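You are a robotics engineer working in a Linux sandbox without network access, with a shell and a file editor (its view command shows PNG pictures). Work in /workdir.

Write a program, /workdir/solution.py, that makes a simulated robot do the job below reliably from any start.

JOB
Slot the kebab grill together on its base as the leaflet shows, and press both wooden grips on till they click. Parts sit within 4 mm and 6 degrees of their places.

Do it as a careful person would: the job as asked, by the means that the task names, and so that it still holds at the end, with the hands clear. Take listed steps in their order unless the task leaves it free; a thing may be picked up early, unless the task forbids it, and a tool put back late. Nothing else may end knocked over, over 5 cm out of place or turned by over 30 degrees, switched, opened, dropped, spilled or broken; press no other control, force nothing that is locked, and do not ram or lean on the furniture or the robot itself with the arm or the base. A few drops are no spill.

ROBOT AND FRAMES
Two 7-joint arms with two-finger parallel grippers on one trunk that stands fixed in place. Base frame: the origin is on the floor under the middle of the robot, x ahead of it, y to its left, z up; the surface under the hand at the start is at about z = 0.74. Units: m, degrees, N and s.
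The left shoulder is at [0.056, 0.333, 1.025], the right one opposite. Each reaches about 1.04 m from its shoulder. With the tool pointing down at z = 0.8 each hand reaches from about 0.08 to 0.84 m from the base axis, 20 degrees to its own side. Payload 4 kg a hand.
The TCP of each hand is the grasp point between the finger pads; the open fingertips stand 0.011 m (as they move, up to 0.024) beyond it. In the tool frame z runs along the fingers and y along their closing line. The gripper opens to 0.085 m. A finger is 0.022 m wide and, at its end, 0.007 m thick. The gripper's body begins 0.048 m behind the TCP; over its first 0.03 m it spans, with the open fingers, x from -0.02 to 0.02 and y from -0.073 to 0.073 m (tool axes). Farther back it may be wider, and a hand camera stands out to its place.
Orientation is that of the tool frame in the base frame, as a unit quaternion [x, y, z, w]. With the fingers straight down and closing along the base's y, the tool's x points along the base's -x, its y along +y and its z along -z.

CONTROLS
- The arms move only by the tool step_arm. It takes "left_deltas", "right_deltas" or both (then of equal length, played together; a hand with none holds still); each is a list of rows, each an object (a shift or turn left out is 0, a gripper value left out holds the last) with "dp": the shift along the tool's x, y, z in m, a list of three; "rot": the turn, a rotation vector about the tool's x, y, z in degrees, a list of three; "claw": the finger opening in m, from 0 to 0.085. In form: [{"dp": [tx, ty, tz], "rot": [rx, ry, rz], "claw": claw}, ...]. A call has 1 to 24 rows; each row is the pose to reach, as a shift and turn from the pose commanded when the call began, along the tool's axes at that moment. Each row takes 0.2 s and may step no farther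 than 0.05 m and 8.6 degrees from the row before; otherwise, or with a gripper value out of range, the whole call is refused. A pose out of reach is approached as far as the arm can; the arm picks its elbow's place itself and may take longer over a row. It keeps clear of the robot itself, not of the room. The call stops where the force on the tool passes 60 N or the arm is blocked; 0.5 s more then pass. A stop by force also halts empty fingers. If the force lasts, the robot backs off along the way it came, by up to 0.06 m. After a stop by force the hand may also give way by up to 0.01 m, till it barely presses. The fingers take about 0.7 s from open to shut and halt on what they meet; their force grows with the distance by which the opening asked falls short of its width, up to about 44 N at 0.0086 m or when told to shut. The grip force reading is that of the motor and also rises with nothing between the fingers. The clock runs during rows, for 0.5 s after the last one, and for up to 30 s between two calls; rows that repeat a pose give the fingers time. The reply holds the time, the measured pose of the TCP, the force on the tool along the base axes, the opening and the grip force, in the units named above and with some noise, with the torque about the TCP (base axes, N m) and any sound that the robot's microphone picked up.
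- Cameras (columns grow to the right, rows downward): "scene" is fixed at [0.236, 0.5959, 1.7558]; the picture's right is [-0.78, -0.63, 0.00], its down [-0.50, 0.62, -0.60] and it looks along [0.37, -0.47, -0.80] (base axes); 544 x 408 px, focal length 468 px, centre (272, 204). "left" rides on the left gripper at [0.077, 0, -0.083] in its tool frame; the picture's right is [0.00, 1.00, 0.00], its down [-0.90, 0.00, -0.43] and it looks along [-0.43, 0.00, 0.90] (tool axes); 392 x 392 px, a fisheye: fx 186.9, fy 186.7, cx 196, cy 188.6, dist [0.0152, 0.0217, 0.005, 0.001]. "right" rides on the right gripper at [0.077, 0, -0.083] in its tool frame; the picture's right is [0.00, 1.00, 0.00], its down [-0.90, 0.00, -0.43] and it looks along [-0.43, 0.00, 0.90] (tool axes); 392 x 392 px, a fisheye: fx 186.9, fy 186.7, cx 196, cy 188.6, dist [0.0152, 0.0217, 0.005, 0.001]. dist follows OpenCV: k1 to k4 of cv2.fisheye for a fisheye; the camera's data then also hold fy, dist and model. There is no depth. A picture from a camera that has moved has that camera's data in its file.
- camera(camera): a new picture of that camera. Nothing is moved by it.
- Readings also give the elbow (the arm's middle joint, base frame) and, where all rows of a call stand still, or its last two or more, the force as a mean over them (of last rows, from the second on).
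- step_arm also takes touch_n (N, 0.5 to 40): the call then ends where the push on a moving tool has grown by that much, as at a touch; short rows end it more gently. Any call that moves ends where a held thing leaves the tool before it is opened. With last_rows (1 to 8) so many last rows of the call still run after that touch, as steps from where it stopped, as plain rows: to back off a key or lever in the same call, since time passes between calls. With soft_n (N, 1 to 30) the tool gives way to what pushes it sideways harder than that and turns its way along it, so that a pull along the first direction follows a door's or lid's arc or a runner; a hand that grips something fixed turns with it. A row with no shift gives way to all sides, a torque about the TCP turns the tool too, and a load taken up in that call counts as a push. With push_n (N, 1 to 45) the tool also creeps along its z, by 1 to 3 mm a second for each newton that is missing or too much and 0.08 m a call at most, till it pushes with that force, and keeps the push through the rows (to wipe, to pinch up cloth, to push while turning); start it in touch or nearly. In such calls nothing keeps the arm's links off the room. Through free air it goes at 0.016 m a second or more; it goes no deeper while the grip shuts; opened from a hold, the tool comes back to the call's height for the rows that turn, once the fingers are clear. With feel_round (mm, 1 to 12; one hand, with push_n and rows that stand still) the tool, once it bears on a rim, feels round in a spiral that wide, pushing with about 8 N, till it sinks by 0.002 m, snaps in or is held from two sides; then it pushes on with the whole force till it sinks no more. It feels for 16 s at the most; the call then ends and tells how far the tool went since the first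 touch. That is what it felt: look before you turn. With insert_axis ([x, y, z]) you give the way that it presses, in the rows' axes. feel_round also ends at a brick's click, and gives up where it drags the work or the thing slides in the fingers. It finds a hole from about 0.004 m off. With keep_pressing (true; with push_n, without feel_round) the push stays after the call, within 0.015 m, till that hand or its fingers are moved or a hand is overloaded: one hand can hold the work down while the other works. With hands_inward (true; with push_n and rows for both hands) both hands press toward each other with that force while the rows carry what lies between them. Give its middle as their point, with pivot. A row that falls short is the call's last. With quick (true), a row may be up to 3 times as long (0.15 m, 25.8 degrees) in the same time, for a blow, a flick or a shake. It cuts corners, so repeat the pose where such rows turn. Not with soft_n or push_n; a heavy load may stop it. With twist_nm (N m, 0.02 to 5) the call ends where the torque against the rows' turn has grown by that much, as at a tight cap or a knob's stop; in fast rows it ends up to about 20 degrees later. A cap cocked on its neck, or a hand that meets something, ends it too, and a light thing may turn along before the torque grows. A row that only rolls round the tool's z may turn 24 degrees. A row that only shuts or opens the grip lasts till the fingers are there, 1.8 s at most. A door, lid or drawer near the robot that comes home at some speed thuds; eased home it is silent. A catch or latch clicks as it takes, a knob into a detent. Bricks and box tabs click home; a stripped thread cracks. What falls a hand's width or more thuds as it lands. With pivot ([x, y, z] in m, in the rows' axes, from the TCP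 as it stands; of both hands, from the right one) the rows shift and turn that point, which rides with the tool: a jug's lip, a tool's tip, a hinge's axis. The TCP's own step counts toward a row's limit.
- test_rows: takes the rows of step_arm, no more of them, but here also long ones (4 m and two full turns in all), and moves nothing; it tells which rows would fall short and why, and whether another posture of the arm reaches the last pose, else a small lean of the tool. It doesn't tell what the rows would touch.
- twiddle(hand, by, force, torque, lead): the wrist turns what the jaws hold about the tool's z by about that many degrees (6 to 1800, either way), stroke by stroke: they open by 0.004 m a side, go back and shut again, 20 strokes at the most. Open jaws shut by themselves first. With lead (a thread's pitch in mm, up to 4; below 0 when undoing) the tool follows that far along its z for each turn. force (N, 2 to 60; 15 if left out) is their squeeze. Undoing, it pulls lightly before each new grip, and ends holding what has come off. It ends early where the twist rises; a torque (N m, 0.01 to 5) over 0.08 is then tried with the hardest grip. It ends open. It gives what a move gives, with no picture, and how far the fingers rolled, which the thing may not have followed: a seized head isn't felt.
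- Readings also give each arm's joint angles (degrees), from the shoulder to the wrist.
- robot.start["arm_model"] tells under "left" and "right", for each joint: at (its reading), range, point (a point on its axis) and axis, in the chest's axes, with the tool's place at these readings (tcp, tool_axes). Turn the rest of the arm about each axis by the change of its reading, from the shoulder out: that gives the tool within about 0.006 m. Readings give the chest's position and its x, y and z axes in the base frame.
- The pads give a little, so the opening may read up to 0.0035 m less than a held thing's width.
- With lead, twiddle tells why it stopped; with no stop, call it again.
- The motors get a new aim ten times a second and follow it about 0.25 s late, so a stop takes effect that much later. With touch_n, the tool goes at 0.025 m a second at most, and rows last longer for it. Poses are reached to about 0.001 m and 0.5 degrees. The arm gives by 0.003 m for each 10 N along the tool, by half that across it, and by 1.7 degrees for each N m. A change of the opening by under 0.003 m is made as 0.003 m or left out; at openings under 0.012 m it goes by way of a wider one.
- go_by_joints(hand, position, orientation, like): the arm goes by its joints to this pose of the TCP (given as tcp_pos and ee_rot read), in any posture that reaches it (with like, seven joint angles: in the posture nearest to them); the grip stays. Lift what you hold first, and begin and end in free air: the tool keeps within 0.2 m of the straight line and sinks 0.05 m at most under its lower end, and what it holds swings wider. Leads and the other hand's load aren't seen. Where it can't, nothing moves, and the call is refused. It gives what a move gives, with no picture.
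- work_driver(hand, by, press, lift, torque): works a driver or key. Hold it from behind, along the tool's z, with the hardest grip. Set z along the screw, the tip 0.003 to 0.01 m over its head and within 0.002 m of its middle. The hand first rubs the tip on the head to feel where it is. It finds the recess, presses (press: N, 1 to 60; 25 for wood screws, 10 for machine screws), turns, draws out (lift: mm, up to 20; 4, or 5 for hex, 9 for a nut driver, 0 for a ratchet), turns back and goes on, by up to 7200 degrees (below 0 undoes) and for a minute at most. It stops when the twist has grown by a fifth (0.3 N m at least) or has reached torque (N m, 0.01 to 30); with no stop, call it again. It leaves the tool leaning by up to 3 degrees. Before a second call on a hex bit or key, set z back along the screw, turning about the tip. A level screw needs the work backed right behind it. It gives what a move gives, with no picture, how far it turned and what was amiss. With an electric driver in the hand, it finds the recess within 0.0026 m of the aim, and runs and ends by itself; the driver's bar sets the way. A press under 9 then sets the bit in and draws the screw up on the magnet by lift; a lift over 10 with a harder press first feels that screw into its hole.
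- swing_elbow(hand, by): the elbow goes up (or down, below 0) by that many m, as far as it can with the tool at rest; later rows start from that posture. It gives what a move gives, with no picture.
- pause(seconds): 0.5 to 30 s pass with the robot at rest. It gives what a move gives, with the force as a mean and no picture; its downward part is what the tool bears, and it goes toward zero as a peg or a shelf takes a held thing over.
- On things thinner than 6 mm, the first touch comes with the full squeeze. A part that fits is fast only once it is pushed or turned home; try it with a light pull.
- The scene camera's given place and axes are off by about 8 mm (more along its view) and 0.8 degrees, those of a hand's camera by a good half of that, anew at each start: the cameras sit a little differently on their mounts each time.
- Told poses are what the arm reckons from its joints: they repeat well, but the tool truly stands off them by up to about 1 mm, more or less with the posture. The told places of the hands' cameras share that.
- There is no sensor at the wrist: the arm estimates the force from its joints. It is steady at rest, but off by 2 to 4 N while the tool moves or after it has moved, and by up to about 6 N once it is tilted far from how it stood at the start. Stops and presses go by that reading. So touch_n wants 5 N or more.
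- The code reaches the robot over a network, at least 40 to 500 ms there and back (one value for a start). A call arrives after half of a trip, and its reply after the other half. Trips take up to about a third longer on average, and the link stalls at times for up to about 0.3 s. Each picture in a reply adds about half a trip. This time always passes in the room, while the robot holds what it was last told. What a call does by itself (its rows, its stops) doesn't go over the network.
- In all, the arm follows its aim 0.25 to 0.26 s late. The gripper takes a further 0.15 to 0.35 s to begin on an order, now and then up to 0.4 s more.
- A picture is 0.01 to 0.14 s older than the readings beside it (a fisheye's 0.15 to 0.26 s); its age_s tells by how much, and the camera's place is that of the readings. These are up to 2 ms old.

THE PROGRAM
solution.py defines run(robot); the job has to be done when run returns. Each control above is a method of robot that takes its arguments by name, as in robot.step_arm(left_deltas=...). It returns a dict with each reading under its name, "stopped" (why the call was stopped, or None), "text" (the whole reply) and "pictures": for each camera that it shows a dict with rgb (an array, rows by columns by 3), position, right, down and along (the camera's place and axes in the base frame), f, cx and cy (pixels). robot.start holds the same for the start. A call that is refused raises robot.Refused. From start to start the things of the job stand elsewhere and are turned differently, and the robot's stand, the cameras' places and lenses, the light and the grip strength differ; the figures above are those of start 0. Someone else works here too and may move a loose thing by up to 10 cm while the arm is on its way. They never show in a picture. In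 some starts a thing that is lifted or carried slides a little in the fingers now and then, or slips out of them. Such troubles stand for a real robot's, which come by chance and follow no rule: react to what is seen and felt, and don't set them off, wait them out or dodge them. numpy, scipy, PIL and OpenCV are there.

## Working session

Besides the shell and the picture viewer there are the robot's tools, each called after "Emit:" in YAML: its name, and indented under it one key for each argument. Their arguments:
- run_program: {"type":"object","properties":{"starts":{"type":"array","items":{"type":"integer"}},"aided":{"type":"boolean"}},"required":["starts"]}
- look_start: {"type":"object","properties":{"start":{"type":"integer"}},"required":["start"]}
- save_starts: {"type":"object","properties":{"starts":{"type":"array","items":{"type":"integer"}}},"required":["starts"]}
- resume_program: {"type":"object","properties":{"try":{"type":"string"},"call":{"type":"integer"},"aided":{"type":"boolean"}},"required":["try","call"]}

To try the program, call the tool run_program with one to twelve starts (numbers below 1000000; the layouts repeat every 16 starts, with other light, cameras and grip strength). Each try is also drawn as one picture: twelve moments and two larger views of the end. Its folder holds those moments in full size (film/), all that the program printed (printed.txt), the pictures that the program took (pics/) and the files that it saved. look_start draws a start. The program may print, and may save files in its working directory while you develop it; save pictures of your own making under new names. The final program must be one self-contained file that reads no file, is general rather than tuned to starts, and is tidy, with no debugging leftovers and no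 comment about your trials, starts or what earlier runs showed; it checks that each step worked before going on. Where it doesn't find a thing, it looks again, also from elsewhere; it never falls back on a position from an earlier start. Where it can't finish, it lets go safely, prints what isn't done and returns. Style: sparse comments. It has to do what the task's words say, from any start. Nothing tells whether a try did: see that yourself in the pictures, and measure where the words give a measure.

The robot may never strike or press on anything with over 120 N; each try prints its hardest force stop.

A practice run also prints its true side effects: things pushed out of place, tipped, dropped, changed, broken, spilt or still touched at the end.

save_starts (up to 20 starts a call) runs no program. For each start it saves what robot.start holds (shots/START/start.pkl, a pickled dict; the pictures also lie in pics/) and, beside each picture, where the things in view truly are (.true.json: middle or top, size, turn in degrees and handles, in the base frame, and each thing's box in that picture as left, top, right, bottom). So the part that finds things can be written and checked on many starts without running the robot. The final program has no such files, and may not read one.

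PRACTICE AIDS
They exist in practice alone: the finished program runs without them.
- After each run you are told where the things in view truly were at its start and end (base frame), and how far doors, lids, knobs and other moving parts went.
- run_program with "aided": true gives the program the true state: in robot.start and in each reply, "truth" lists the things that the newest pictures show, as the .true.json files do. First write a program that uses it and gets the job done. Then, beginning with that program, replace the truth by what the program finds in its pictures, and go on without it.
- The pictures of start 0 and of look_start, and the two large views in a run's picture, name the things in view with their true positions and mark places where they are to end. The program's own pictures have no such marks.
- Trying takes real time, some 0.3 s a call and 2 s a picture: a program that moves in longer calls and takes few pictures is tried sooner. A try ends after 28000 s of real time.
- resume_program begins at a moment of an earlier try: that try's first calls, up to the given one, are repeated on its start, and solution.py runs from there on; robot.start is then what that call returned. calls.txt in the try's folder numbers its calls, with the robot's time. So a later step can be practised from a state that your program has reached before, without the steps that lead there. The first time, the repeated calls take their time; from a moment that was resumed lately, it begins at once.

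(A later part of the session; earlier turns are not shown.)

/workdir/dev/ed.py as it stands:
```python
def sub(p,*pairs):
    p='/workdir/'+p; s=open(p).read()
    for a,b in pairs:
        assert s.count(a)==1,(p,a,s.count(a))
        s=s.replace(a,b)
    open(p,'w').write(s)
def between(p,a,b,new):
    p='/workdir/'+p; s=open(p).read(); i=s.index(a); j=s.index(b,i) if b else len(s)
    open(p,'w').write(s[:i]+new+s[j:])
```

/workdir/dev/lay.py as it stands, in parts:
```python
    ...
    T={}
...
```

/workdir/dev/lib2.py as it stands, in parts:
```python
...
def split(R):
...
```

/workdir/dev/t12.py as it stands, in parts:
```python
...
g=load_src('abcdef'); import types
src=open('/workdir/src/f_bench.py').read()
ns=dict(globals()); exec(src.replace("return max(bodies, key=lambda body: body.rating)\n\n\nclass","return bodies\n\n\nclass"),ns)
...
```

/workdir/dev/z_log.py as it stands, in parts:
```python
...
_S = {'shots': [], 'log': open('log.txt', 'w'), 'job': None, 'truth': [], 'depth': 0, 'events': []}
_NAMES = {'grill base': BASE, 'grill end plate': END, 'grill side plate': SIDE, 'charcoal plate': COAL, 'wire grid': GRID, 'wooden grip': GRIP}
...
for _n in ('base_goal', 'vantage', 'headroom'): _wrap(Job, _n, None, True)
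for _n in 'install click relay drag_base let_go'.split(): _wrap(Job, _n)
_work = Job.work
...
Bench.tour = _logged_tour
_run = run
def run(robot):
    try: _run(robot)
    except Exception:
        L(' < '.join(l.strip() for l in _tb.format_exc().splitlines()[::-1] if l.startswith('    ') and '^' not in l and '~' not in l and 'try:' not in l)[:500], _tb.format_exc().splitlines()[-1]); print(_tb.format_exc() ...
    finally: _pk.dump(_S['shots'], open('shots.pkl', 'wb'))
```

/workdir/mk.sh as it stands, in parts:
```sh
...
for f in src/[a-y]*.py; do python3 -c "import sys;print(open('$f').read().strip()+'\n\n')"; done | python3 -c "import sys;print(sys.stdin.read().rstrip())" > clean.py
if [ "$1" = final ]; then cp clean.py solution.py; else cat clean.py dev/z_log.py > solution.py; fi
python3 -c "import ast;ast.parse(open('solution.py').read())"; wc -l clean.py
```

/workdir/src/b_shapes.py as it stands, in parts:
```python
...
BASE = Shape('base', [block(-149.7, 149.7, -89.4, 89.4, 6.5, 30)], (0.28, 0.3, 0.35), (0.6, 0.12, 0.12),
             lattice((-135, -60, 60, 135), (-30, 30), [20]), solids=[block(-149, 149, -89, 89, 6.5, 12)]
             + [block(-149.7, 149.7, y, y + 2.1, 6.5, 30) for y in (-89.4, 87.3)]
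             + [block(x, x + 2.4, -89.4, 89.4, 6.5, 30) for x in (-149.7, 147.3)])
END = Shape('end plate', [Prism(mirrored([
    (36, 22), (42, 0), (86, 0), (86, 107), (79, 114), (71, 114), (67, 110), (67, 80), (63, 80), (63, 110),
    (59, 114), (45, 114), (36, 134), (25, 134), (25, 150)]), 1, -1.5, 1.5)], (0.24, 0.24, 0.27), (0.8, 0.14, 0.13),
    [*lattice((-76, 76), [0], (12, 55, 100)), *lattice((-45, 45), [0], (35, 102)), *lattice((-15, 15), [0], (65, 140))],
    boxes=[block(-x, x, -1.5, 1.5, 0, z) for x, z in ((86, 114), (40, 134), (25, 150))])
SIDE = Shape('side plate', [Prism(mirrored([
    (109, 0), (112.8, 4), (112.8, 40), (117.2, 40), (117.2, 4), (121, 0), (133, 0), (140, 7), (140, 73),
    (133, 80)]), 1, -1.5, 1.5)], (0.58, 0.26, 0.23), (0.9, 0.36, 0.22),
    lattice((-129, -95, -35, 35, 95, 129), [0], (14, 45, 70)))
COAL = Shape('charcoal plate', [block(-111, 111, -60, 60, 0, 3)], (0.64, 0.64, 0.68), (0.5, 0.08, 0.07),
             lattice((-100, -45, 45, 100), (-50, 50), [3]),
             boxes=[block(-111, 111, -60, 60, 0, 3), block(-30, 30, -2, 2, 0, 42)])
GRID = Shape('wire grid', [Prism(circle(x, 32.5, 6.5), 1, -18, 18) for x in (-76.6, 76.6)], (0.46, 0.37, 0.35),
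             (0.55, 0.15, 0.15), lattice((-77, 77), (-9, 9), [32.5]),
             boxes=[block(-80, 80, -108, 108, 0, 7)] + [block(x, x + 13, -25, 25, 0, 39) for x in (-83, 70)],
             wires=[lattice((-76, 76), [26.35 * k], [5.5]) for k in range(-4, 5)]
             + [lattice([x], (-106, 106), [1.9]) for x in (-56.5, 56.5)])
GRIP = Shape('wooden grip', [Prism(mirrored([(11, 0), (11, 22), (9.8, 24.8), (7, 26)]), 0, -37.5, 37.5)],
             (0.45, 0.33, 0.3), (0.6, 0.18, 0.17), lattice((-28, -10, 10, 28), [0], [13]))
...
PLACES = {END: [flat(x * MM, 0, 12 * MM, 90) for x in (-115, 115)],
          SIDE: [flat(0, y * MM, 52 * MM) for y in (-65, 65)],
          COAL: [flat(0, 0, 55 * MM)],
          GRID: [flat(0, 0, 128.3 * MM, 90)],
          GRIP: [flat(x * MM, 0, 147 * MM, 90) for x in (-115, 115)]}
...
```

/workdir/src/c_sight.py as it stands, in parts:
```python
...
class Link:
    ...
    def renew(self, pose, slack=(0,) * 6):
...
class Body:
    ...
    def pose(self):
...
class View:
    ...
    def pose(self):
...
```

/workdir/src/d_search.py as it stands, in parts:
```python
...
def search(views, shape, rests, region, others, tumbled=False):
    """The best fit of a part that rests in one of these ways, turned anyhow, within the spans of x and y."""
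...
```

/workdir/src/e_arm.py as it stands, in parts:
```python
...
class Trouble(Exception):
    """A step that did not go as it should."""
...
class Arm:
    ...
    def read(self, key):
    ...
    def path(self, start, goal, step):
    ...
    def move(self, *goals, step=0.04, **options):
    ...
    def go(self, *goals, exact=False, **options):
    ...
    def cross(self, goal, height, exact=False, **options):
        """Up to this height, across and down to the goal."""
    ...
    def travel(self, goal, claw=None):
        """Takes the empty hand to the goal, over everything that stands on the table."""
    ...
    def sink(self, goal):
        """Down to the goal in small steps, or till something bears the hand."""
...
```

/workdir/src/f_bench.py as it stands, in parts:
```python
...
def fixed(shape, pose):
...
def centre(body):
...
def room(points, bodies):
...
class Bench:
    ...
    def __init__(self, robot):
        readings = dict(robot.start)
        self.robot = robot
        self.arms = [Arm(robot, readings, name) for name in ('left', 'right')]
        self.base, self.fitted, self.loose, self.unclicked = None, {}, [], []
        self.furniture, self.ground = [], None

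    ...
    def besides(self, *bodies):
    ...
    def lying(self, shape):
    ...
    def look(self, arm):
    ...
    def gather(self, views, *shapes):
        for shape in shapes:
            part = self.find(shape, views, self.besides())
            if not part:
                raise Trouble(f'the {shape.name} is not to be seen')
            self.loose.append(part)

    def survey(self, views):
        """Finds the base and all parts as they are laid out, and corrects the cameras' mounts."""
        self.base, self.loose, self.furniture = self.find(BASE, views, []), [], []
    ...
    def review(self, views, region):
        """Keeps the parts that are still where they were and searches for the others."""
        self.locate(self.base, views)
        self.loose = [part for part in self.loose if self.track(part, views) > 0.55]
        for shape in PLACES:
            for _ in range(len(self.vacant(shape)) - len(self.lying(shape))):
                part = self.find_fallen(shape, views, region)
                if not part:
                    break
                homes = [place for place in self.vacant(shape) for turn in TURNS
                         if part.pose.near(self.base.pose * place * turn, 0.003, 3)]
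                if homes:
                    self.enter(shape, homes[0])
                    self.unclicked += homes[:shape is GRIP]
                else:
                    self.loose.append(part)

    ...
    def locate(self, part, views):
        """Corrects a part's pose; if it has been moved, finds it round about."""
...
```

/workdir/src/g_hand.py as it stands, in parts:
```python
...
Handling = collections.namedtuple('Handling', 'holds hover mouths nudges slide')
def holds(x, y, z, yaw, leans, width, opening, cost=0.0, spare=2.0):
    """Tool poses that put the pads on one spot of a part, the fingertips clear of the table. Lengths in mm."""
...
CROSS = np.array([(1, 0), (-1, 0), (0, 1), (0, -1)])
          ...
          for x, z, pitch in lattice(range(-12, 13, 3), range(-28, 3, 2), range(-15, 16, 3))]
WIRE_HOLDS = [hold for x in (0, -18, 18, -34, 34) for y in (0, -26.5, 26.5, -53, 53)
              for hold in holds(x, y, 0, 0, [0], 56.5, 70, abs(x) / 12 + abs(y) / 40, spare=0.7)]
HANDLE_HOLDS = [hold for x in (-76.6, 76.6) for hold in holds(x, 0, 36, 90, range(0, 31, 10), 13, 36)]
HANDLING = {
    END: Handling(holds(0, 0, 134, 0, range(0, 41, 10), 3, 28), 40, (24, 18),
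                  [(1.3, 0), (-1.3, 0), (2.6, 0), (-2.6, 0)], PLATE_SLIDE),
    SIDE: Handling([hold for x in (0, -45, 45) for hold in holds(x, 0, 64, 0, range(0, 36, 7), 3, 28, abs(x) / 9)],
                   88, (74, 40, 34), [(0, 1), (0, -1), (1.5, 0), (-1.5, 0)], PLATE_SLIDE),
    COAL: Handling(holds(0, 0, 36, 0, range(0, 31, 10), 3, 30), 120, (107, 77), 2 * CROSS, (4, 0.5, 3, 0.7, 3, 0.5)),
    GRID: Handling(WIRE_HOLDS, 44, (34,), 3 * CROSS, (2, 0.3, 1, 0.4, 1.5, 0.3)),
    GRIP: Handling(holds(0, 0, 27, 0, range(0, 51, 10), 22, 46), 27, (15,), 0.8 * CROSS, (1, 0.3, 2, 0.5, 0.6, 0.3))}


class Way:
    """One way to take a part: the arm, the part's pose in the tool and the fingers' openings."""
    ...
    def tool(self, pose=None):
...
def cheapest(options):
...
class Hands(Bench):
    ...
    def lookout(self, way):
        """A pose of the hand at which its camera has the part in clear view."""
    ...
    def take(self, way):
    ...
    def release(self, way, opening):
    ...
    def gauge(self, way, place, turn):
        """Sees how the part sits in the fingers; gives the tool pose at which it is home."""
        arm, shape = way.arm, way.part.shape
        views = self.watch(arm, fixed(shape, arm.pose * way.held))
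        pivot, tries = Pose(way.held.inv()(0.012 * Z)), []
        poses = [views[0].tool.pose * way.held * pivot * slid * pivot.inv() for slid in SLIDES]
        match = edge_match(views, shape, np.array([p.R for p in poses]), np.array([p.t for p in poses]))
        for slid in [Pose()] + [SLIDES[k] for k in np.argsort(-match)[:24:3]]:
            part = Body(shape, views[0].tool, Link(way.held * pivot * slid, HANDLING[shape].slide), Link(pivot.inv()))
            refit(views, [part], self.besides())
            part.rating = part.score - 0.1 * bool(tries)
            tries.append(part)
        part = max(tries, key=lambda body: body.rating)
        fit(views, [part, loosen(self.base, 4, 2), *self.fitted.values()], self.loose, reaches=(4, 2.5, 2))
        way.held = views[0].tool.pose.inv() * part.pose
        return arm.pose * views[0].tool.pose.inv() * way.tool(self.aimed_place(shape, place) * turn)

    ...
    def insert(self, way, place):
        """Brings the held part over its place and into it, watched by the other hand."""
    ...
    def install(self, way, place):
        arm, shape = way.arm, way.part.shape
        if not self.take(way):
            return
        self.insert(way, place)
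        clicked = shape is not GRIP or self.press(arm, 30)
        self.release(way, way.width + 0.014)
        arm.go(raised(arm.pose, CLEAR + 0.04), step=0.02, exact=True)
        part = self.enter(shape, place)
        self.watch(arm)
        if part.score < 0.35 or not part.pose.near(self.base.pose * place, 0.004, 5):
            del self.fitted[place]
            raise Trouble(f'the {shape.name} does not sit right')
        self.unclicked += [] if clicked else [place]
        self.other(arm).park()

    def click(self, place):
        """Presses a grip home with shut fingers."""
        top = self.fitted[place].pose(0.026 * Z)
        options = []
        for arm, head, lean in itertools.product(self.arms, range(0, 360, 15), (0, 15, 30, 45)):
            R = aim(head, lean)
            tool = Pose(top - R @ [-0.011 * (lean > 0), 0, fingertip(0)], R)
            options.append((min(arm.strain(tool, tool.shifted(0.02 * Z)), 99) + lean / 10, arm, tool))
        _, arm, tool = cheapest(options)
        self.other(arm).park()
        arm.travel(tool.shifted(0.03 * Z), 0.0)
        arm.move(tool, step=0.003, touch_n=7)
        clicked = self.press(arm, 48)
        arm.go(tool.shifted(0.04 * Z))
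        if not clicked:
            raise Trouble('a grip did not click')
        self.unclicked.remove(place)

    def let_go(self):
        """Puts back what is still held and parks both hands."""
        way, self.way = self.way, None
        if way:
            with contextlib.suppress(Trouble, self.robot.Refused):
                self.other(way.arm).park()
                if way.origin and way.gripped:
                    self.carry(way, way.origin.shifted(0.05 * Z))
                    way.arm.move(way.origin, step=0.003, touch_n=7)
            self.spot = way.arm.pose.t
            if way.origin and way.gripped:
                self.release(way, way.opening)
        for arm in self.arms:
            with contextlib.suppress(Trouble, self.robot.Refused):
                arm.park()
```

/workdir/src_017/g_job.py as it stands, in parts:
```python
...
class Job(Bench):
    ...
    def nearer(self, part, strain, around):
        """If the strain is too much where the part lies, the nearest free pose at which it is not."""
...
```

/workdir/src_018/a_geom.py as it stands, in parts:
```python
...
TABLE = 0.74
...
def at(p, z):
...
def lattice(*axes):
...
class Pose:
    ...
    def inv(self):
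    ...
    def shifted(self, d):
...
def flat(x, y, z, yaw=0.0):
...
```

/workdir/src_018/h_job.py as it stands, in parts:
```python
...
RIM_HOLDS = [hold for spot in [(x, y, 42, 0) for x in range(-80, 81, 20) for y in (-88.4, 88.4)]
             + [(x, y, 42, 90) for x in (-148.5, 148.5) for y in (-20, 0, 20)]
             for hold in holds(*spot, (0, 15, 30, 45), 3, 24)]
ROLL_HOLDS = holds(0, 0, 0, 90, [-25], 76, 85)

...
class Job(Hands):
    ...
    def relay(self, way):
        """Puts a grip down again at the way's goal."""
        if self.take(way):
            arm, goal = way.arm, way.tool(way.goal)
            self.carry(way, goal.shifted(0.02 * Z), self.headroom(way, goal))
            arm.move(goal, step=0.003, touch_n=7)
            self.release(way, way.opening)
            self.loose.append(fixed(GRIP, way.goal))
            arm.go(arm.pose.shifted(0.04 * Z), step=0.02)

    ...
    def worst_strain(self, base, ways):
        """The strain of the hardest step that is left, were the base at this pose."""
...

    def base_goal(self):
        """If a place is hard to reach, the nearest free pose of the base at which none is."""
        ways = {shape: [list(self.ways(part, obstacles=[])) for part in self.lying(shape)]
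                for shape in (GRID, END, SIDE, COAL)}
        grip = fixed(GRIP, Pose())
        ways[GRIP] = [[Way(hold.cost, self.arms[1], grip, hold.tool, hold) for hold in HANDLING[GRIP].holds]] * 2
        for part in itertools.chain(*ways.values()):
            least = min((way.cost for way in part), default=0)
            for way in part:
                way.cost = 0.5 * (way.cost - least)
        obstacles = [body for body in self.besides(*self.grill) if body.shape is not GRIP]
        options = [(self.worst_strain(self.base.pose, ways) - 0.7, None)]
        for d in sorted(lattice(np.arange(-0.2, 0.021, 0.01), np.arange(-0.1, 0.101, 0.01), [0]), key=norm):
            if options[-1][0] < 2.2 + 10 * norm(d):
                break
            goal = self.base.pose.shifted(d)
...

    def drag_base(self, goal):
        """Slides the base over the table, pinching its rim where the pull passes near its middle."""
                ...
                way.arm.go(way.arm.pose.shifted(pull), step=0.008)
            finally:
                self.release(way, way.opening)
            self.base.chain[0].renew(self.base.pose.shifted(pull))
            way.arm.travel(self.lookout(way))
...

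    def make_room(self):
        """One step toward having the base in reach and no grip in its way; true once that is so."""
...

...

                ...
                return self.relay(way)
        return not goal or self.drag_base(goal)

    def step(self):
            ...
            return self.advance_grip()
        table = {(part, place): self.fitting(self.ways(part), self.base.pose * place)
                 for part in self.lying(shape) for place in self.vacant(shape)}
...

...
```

```bash
cd /workdir && OMP_NUM_THREADS=1 python3 dev/ov.py 018_start31 "[85,86]" 3 && cp v/m.png v/m1.png && OMP_NUM_THREADS=1 python3 dev/ov.py 018_start22 "[100,101]" 3 && python3 -c "
import cv2,numpy as np
m=np.vstack([cv2.imread('v/m1.png'),cv2.imread('v/m.png')]); cv2.imwrite('v/m.png',cv2.resize(m,None,fx=.8,fy=.8,interpolation=cv2.INTER_AREA))"
```

```text
(no output)
```

View /workdir/v/m.png

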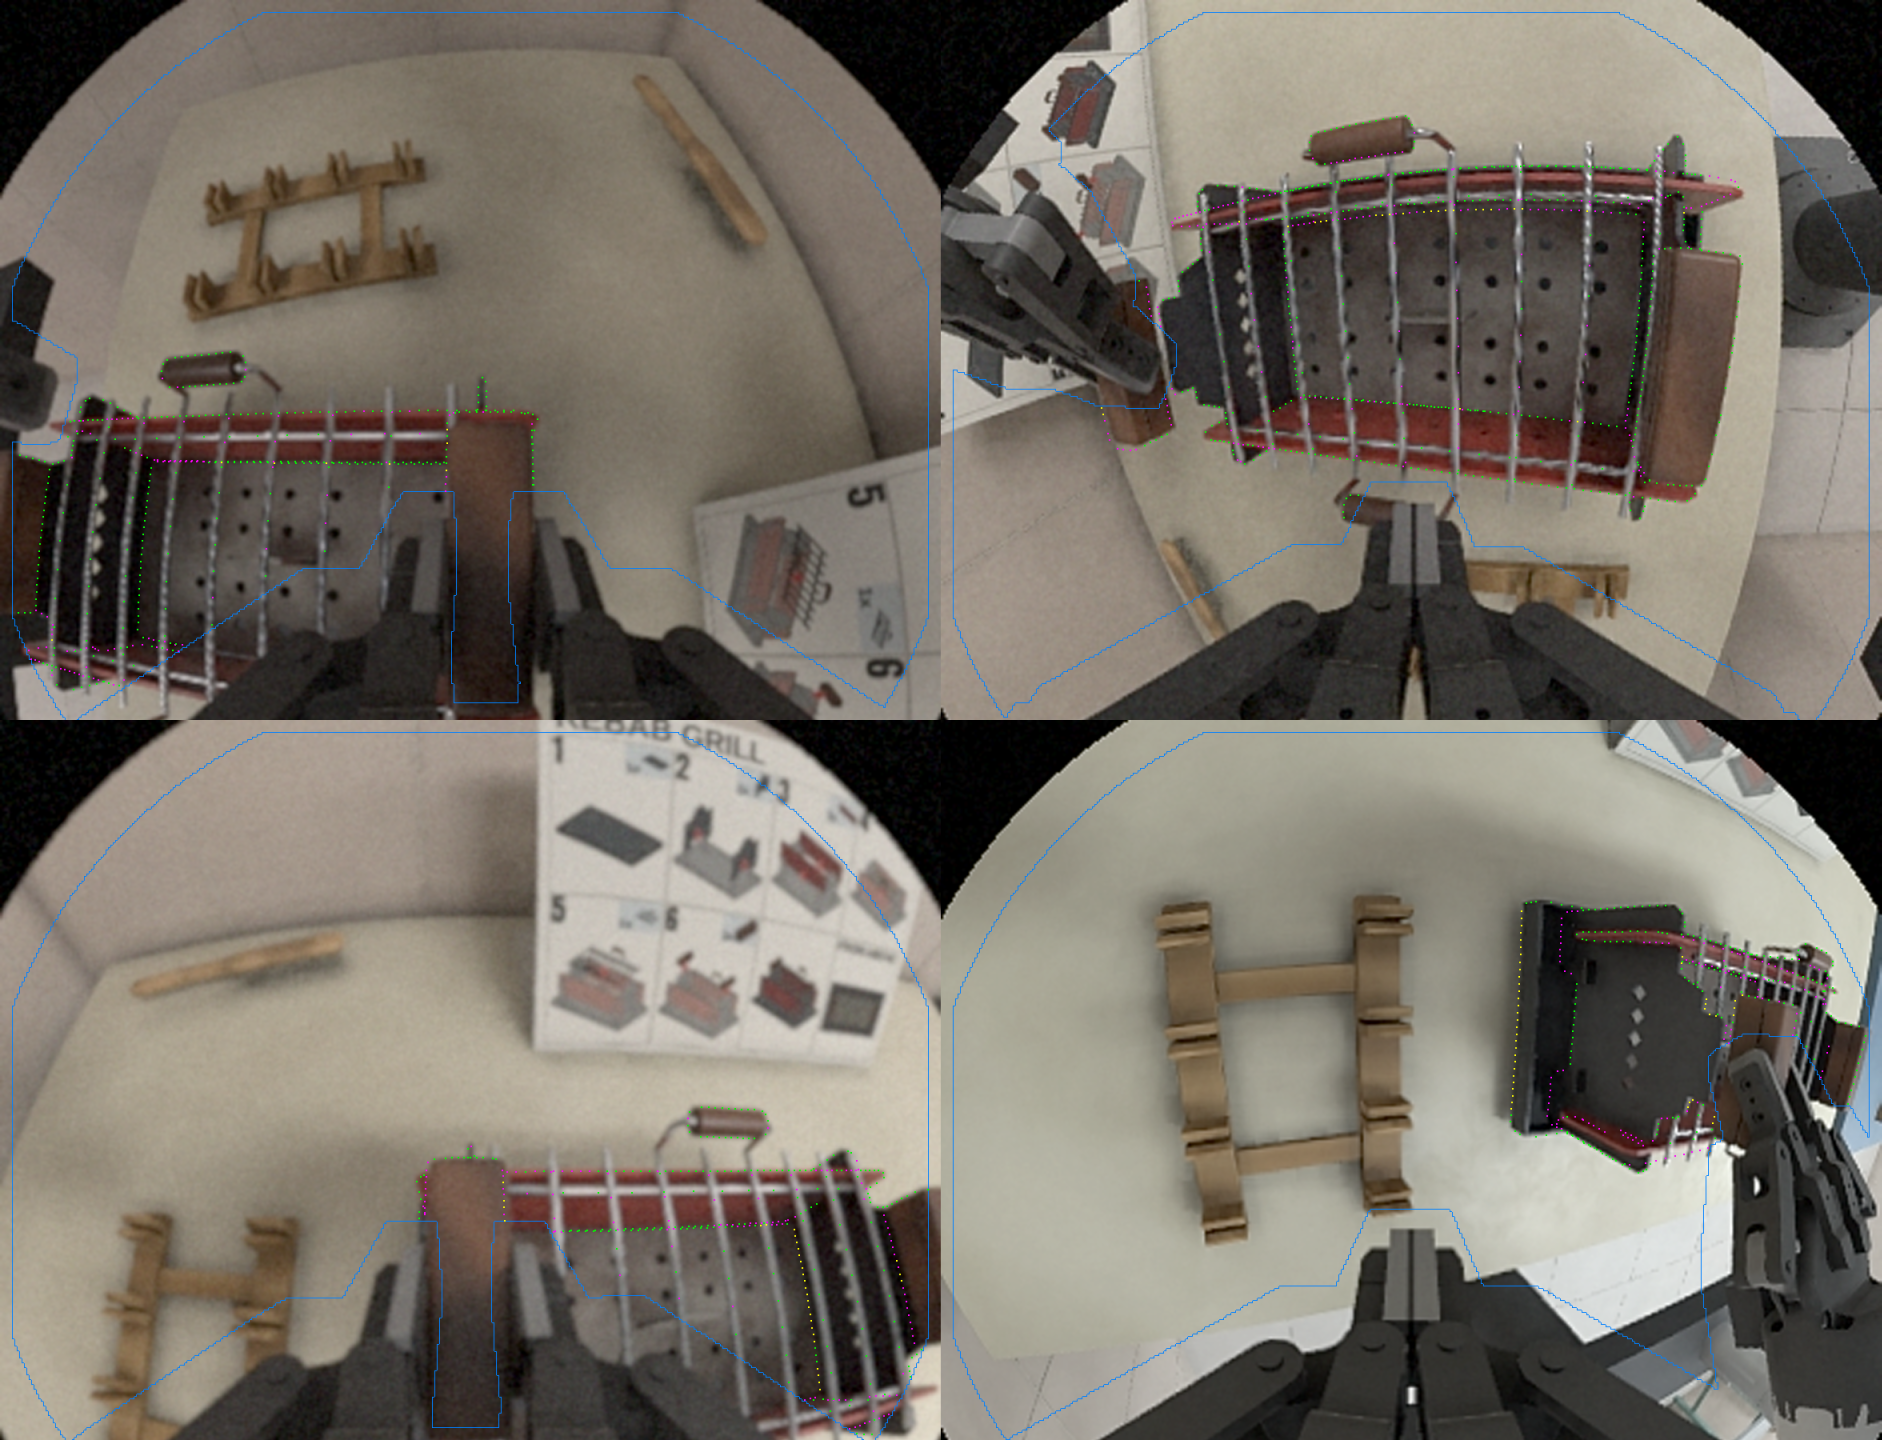

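```bash
cd /workdir && python3 - <<'E'
import re,glob,collections,numpy as np
D=collections.defaultdict(list); none=0; takes=0
for f in sorted(glob.glob('runs/01[78]_*/log.txt')):
    L=open(f).read().split('\n'); 
    for i,l in enumerate(L):
        if '<take none' in l: none+=1; print(f[5:16],L[i-1][:140]) if 'wire' not in L[i-1] else 0
        if '<take ' in l: takes+=1
        if '>install' in l:
            j=next((k for k in range(i+1,len(L)) if re.search(r'^ *[\d.]+  [>A-Za-z]',L[k])),len(L))
            seg=L[i:j]
            if any('TROUBLE' in s or 'take none' in s for s in seg): continue
            t=[s for s in seg if 'track' in s and 'base[' in s]
            if t:
                m=re.findall(r'(end |side|char|wire|wood) ([\d.]+)/(\d+)',t[-1])
                if m: D[m[-1][0]].append((float(m[-1][1]),int(m[-1][2])))
for k,v in D.items(): print(k,len(v),sorted(v)[:8])
print(none,takes)
E
```

```text
017_start16  139.4    rolled cap [-0.93  0.36  0.  ] rating 0.47 [(159.0, 90)]
017_start18  150.1    rolled cap [-0.76  0.66  0.  ] rating 0.47 [(139.0, 90)]
017_start22  157.5    rolled cap [-0.79  0.61  0.  ] rating 0.46 [(143.0, 90)]
017_start26  729.3    rolled cap [-0.62 -0.78  0.  ] rating 0.42 [(-129.0, 90)]
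017_start29  138.7    rolled cap [-1.   -0.01  0.  ] rating 0.44 [(-180.0, 90)]
017_start31  133.4    rolled cap [-0.96  0.27  0.  ] rating 0.38 [(164.0, 90)]
018_start16  164.8    rolled cap [-0.93  0.36  0.  ] rating 0.45 [(159.0, 90)]
018_start16  263.7    rolled cap [-0.1   0.99  0.  ] rating 0.45 [(96.0, 90)]
018_start16  670.9    track [52] char[ 0.575 -0.325  0.761] y73 char 0.32/138 err [21.4 73.4  0.3] t0/0
018_start16  687.7    track [53] char[ 0.553 -0.398  0.761] y73 char 0.97/125 err [-1.3  0.4  0.2] t0/0
018_start18  161.5    rolled cap [-0.76  0.66  0.  ] rating 0.45 [(139.0, 90)]
018_start22 1126.8    rolled cap [-0.74 -0.67  0.  ] rating 0.48 [(-138.0, 90)]
018_start22 1352.6    rolled cap [-0.79  0.61  0.  ] rating 0.46 [(143.0, 90)]
018_start25  735.4    track [64] wood[ 0.425 -0.038  0.751] y88 wood 0.11/77 err [28.7 78.5 -0.1] t90/90
018_start25  753.7    track [65] wood[ 0.398 -0.117  0.751] y91 wood 0.89/41 err [1.6 0.5 0.2] t90/90
018_start25  777.1    rolled cap [-1.   -0.01  0.  ] rating 0.47 [(-179.0, 90)]
018_start25 1141.6    rolled cap [-0.16 -0.99  0.  ] rating 0.44 [(-99.0, 90)]
018_start28  189.5    track [9] base[ 0.595 -0.003  0.758] y16 base 0.04/137 err [-45.9 -62.5  -0.4] t0/0 play
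018_start28  209.9    track [10] base[0.641 0.062 0.758] y16 base 0.90/135 err [-0.2  3.1 -0.2] t0/0 play
018_start28  985.6    rolled cap [-1.    0.05  0.  ] rating 0.43 [(177.0, 90)]
018_start28 1213.6    rolled cap [-0.79 -0.62  0.  ] rating 0.44 [(-142.0, 90)]
018_start29  161.2    rolled cap [-1.   -0.01  0.  ] rating 0.43 [(-180.0, 90)]
018_start31  160.4    rolled cap [-0.96  0.27  0.  ] rating 0.42 [(164.0, 90)]
018_start31  999.0    rolled cap [-1.  0.  0.] rating 0.44 [(180.0, 90)]
end  43 [(0.55, 147), (0.56, 115), (0.57, 134), (0.62, 133), (0.63, 135), (0.63, 156), (0.64, 121), (0.64, 128)]
side 40 [(0.86, 276), (0.86, 278), (0.86, 284), (0.87, 274), (0.87, 283), (0.91, 256), (0.91, 265), (0.92, 265)]
char 18 [(0.57, 203), (0.82, 159), (0.82, 172), (0.83, 167), (0.85, 187), (0.86, 166), (0.86, 191), (0.87, 162)]
wire 11 [(0.44, 60), (0.58, 88), (0.59, 84), (0.6, 91), (0.68, 81), (0.69, 86), (0.7, 102), (0.73, 71)]
wood 16 [(0.51, 106), (0.66, 113), (0.69, 118), (0.7, 115), (0.73, 99), (0.73, 101), (0.74, 95), (0.76, 111)]
41 254
```

```bash
cd /workdir && python3 - <<'E'
import sys; sys.path.insert(0,'dev')
from ed import *
between('src/g_hand.py',"WIRE_HOLDS = [","HANDLING = {",'''WIRE_SPOTS = [(x, y, abs(x) / 12 + abs(y) / 40) for x, y in lattice((0, -18, 18, -34, 34), (0, -26.35, 26.35, -52.7, 52.7))]
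WIRE_HOLDS = [hold for x, y, cost in WIRE_SPOTS for hold in holds(x, y, 0, 0, [0], 56.2, 70, cost + 0.3, 0.7)]
DEEP_HOLDS = [hold for x, y, cost in WIRE_SPOTS for hold in holds(x, y, 0, 0, range(-30, 31, 15), 56.2, 70, cost, -7)]
''')
sub('src/g_hand.py',("GRID: Handling(WIRE_HOLDS, 44,","GRID: Handling(WIRE_HOLDS + DEEP_HOLDS, 44,"),
("27, (15,), 0.8 * CROSS, (1, 0.3, 2, 0.5, 0.6, 0.3))}","27, (15,),\n                   [(0, 0.8), (0, -0.8), (2.5, 0), (-2.5, 0)], (1, 0.3, 2, 0.5, 0.6, 0.3))}"),
("        part = max(tries, key=lambda body: body.rating)\n","""        part = max(tries, key=lambda body: body.rating)
        if part.score < (0.3 if shape is GRIP else 0.5):
            raise Trouble(f'the {shape.name} hangs askew in the fingers')
"""),
("if part.score < 0.35 or not","if part.score < (0.6 if shape is GRID else 0.4) or not"),
("""        arm.travel(tool.shifted(0.03 * Z), 0.0)
        arm.move(tool, step=0.003, touch_n=7)
""","""        arm.travel(tool.shifted(0.03 * Z), 0.0)
        arm.sink(tool)
"""),
("way.arm.move(way.origin, step=0.003, touch_n=7)","way.arm.sink(way.origin)"),
("""            self.spot = way.arm.pose.t
""","""            self.spot = centre(way.part) if way.part in self.loose else way.arm.pose.t
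            self.doubtful.append(way.part)
"""))
sub('src/f_bench.py',("self.furniture, self.ground = [], None","self.furniture, self.doubtful, self.ground = [], [], None"),
("""        self.loose = [part for part in self.loose if self.track(part, views) > 0.55]
""","""        self.fitted = {place: part for place, part in self.fitted.items() if part.score > 0.3 or part.seen < 40}
        self.loose = [part for part in self.loose if part not in self.doubtful and self.track(part, views) > 0.55]
"""),("""                    self.loose.append(part)

    def track""","""                    self.loose.append(part)
                    self.doubtful.append(part)

    def track"""))
sub('src/h_job.py',("arm.move(goal, step=0.003, touch_n=7)","arm.sink(goal)"),
("ROLL_HOLDS = ","HANDLE_HOLDS = [hold for x in (-76.6, 76.6) for hold in holds(x, 0, 40, 90, (0, 15, 30, 45), 13, 35)]\nROLL_HOLDS = "))
between('src/h_job.py',"    def base_goal(self):","    def make_room(",'''    def nearer(self, part, strain, obstacles):
        """If the strain is too much where a part lies, the nearest free pose at which it is not."""
        options = [(strain(part.pose) - 0.7, None)]
        for d in sorted(lattice(np.arange(-0.2, 0.021, 0.01), np.arange(-0.1, 0.101, 0.01), [0]), key=norm):
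            if options[-1][0] < 2.2 + 10 * norm(d):
                break
            goal = part.pose.shifted(d)
            if norm(d) > 0.015 and room(goal(part.shape.hull), obstacles) > 0.012:
                options.append((strain(goal) + 10 * norm(d), goal))
        return (cheapest(options) or [None, None])[1]

    def base_goal(self):
        ways = {shape: [list(self.ways(part, obstacles=[])) for part in self.lying(shape)] for shape in (END, SIDE, COAL)}
        for shape, choice in (GRID, WIRE_HOLDS), (GRIP, HANDLING[GRIP].holds):
            anywhere = [Way(hold.cost, self.arms[1], fixed(shape, Pose()), hold.tool, hold) for hold in choice]
            ways[shape] = [anywhere] * len(PLACES[shape])
        for part in itertools.chain(*ways.values()):
            least = min((way.cost for way in part), default=0)
            for way in part:
                way.cost = 0.5 * (way.cost - least)
        obstacles = [body for body in self.besides(*self.grill) if body.shape is not GRIP]
        return self.nearer(self.base, lambda pose: self.worst_strain(pose, ways), obstacles)

    def grid_goal(self, grid):
        def strain(pose):
            return min((way.cost for way in self.ways(fixed(GRID, pose), WIRE_HOLDS, [])), default=math.inf)

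        return grid.pose.t[2] < TABLE + 0.005 and grid.pose.tilt < 3 and self.nearer(grid, strain, self.besides(grid))

    def drag(self, part, goal, choice):
        """Slides a part over the table, pinching it where the pull passes near its middle."""
        pull = at(goal.t - part.pose.t, 0)
        options = []
        for way in self.ways(part, choice):
            lever = way.tool()(0.012 * Z) - centre(part)
            options.append((way.cost + way.arm.strain(way.tool(goal)) + 60 * abs(np.cross(lever, pull)[2]) / norm(pull)
                            + (lever @ pull < 0), way))
        if not cheapest(options):
            raise Trouble(f'the {part.shape.name} is out of reach')
        way = cheapest(options)[1]
        if self.take(way):
            way.origin = None
            try:
                way.arm.go(way.arm.pose.shifted(pull), step=0.008)
            finally:
                self.release(way, way.opening)
            part.chain[0].renew(part.pose.shifted(pull))
            way.arm.travel(self.lookout(way))
            self.locate(part, [self.look(way.arm)])

''')
sub('src/h_job.py',("self.drag_base(goal)","self.drag(self.base, goal, RIM_HOLDS)"),
("""        table = {(part, place)""","""        if shape is GRID and (goal := self.grid_goal(*self.lying(GRID))):
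            return self.drag(*self.lying(GRID), goal, HANDLE_HOLDS)
        table = {(part, place)"""))
sub('dev/z_log.py',("'install click relay drag_base let_go'","'install click relay drag let_go'"),
("    finally: _pk.dump(","""    finally:
        if _S['truth']: _verdict(robot)
        _pk.dump("""),
("_run = run\n","""def _verdict(robot):
    T = {}
    for c in ('left', 'right', 'scene'):
        for t in robot.camera(camera=c).get('truth') or []:
            if t['name'] in _NAMES: T[t['name'], tuple(t['centre'])] = t
    base = [t for t in T.values() if t['name'] == 'grill base']
    if not base: return
    B = flat(*base[0]['centre'][:2], TABLE, base[0]['yaw']); out = []; worst = 0
    for t in T.values():
        sh = _NAMES[t['name']]
        if sh is BASE: continue
        e = min((B.inv()(t['centre']) - p(sh.middle) for p in PLACES[sh]), key=norm) * 1000
        worst = max(worst, norm(e)); out.append('%s%s' % (sh.name[:4], e.round().astype(int)) + (' t%d' % t['tilt'] if t['tilt'] > 1 else ''))
    L('VERDICT', 'OK' if worst < 4 and len(out) == 8 else 'BAD', len(out), 'worst %.1f' % worst, *out)
_run = run
"""))
sub('dev/z_log.py',("""        _pk.dump(_S['shots'], open('shots.pkl', 'wb'))""","""        _pk.dump(_S['shots'], open('shots.pkl', 'wb'))"""))
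E
./mk.sh; cat dev/t9.py
```

```text
1502 clean.py
# offline planning test on true layouts
import sys,pickle,time; sys.path.insert(0,'/workdir'); sys.path.insert(0,'/workdir/dev')
from clean import *
from lay import things
np.set_printoptions(suppress=True,linewidth=200,precision=3)
NAMES={'grill base':BASE,'grill end plate':END,'grill side plate':SIDE,'charcoal plate':COAL,'wire grid':GRID,'wooden grip':GRIP}
def true_pose(t):
    sh=NAMES[t['name']]; c=np.array(t['centre'])
    if sh is BASE: return flat(c[0],c[1],0.74,t['yaw'])
    R=rz(t['yaw']+(90 if sh in(END,GRID,GRIP) else 0))
    if sh is GRIP and t['tilt']>45: R=rz(t['yaw'])@rv([0,90,0])@rz(90)
    return Pose(c-R@sh.middle,R)
class Rb: pass
def make(k):
    r=Rb(); r.start=pickle.load(open(f'/workdir/shots/{k}/start.pkl','rb')); j=Job(r)
    T=[t for t in things(k) if t['name'] in NAMES]
    if len(T)<9: T=[t for t in things(k+16) if t['name'] in NAMES]
    B=[fixed(NAMES[t['name']],true_pose(t)) for t in T]
    j.base=[b for b in B if b.shape is BASE][0]; j.loose=[b for b in B if b.shape is not BASE]
    plates=[b for b in B if b.shape in(END,SIDE)]; m=np.mean([centre(b) for b in plates],0)
    j.furniture=[fixed(RACK,flat(*m[:2],TABLE,plates[0].pose.yaw))]
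    j.ground=cv2.convexHull(np.concatenate([b.pose(b.shape.rim) for b in j.besides()])[:,:2].astype(np.float32))
    return j
def lean(w): return angle(w.tool().R[:,2],-Z)
def simulate(j,out):
    def relay(way):
        Arm.pose=property(lambda s: way.tool()); h=j.headroom(way,way.tool(way.goal))
        j.loose.remove(way.part); j.loose.append(fixed(GRIP,way.goal)); out.append('%s%s%.0f>%s^%.0f'%('roll' if not way.goal.tilt>45 and way.part.pose.tilt>45 else 'sh%.0f'%(way.width*1e3),way.arm.name[0].upper(),lean(way),centre(j.loose[-1])[:2].round(2),((h or 1)-TABLE)*100))
    def drag(goal):
        class Stop(Exception): pass
        def tk(w): out.append('DRAG%s%s%.0f'%((goal.t-j.base.pose.t)[:2].round(2),w.arm.name[0].upper(),lean(w))); raise Stop
        j.take=tk
        try: Job.drag_base(j,goal)
        except Stop: pass
        j.base.chain[0].renew(goal)
    def install(way,place):
        part=way.part; c,_,turn=j.fitting([way],j.base.pose*place); seat=way.tool(j.base.pose*place*turn)
        v=j.vantage(way,seat,seat.shifted(HANDLING[part.shape].hover*MM*Z)); d=v.t-seat.t
        out.append('%s%s%.0f(%.1f)'%(part.shape.name[:3],way.arm.name[0].upper(),lean(way),c))
        j.loose.remove(part); j.enter(part.shape,place)
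    j.relay,j.drag_base,j.install=relay,drag,install
    try:
        for n in range(25):
            if not j.undone(): break
            j.step()
        else: out.append('LOOP')
    except Trouble as e: out.append('FAIL %r'%e)
if __name__=='__main__':
  for k in eval(sys.argv[1]):
    j=make(k); out=['%2d'%k]; t0=time.time(); simulate(j,out)
    print(' '.join(out),'%.0fs'%(time.time()-t0),flush=True)
```

```bash
cd /workdir && ls && wc -l src/*.py && cat mk.sh && cat dev/t9.py
```

```text
clean.py
dev
mk.sh
pics
runs
shots
solution.py
src
src_017
src_018
start0
v
   85 src/a_geom.py
  129 src/b_shapes.py
  208 src/c_sight.py
  141 src/d_search.py
  191 src/e_arm.py
  201 src/f_bench.py
  311 src/g_hand.py
  230 src/h_job.py
 1496 total
#!/bin/bash
cd /workdir
for f in src/[a-y]*.py; do python3 -c "import sys;print(open('$f').read().strip()+'\n\n')"; done | python3 -c "import sys;print(sys.stdin.read().rstrip())" > clean.py
if [ "$1" = final ]; then cp clean.py solution.py; else cat clean.py dev/z_log.py > solution.py; fi
python3 -c "import ast;ast.parse(open('solution.py').read())"; wc -l clean.py
# offline planning test on true layouts
import sys,pickle,time; sys.path.insert(0,'/workdir'); sys.path.insert(0,'/workdir/dev')
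from clean import *
from lay import things
np.set_printoptions(suppress=True,linewidth=200,precision=3)
NAMES={'grill base':BASE,'grill end plate':END,'grill side plate':SIDE,'charcoal plate':COAL,'wire grid':GRID,'wooden grip':GRIP}
def true_pose(t):
    sh=NAMES[t['name']]; c=np.array(t['centre'])
    if sh is BASE: return flat(c[0],c[1],0.74,t['yaw'])
    R=rz(t['yaw']+(90 if sh in(END,GRID,GRIP) else 0))
    if sh is GRIP and t['tilt']>45: R=rz(t['yaw'])@rv([0,90,0])@rz(90)
    return Pose(c-R@sh.middle,R)
class Rb: pass
def make(k):
    r=Rb(); r.start=pickle.load(open(f'/workdir/shots/{k}/start.pkl','rb')); j=Job(r)
    T=[t for t in things(k) if t['name'] in NAMES]
    if len(T)<9: T=[t for t in things(k+16) if t['name'] in NAMES]
    B=[fixed(NAMES[t['name']],true_pose(t)) for t in T]
    j.base=[b for b in B if b.shape is BASE][0]; j.loose=[b for b in B if b.shape is not BASE]
    plates=[b for b in B if b.shape in(END,SIDE)]; m=np.mean([centre(b) for b in plates],0)
    j.furniture=[fixed(RACK,flat(*m[:2],TABLE,plates[0].pose.yaw))]
    j.ground=cv2.convexHull(np.concatenate([b.pose(b.shape.rim) for b in j.besides()])[:,:2].astype(np.float32))
    return j
def lean(w): return angle(w.tool().R[:,2],-Z)
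def simulate(j,out):
    def relay(way):
        Arm.pose=property(lambda s: way.tool()); h=j.headroom(way,way.tool(way.goal))
        j.loose.remove(way.part); j.loose.append(fixed(GRIP,way.goal)); out.append('%s%s%.0f>%s^%.0f'%('roll' if not way.goal.tilt>45 and way.part.pose.tilt>45 else 'sh%.0f'%(way.width*1e3),way.arm.name[0].upper(),lean(way),centre(j.loose[-1])[:2].round(2),((h or 1)-TABLE)*100))
    def drag(goal):
        class Stop(Exception): pass
        def tk(w): out.append('DRAG%s%s%.0f'%((goal.t-j.base.pose.t)[:2].round(2),w.arm.name[0].upper(),lean(w))); raise Stop
        j.take=tk
        try: Job.drag_base(j,goal)
        except Stop: pass
        j.base.chain[0].renew(goal)
    def install(way,place):
        part=way.part; c,_,turn=j.fitting([way],j.base.pose*place); seat=way.tool(j.base.pose*place*turn)
        v=j.vantage(way,seat,seat.shifted(HANDLING[part.shape].hover*MM*Z)); d=v.t-seat.t
        out.append('%s%s%.0f(%.1f)'%(part.shape.name[:3],way.arm.name[0].upper(),lean(way),c))
        j.loose.remove(part); j.enter(part.shape,place)
    j.relay,j.drag_base,j.install=relay,drag,install
    try:
        for n in range(25):
            if not j.undone(): break
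            j.step()
        else: out.append('LOOP')
    except Trouble as e: out.append('FAIL %r'%e)
if __name__=='__main__':
  for k in eval(sys.argv[1]):
    j=make(k); out=['%2d'%k]; t0=time.time(); simulate(j,out)
    print(' '.join(out),'%.0fs'%(time.time()-t0),flush=True)
```

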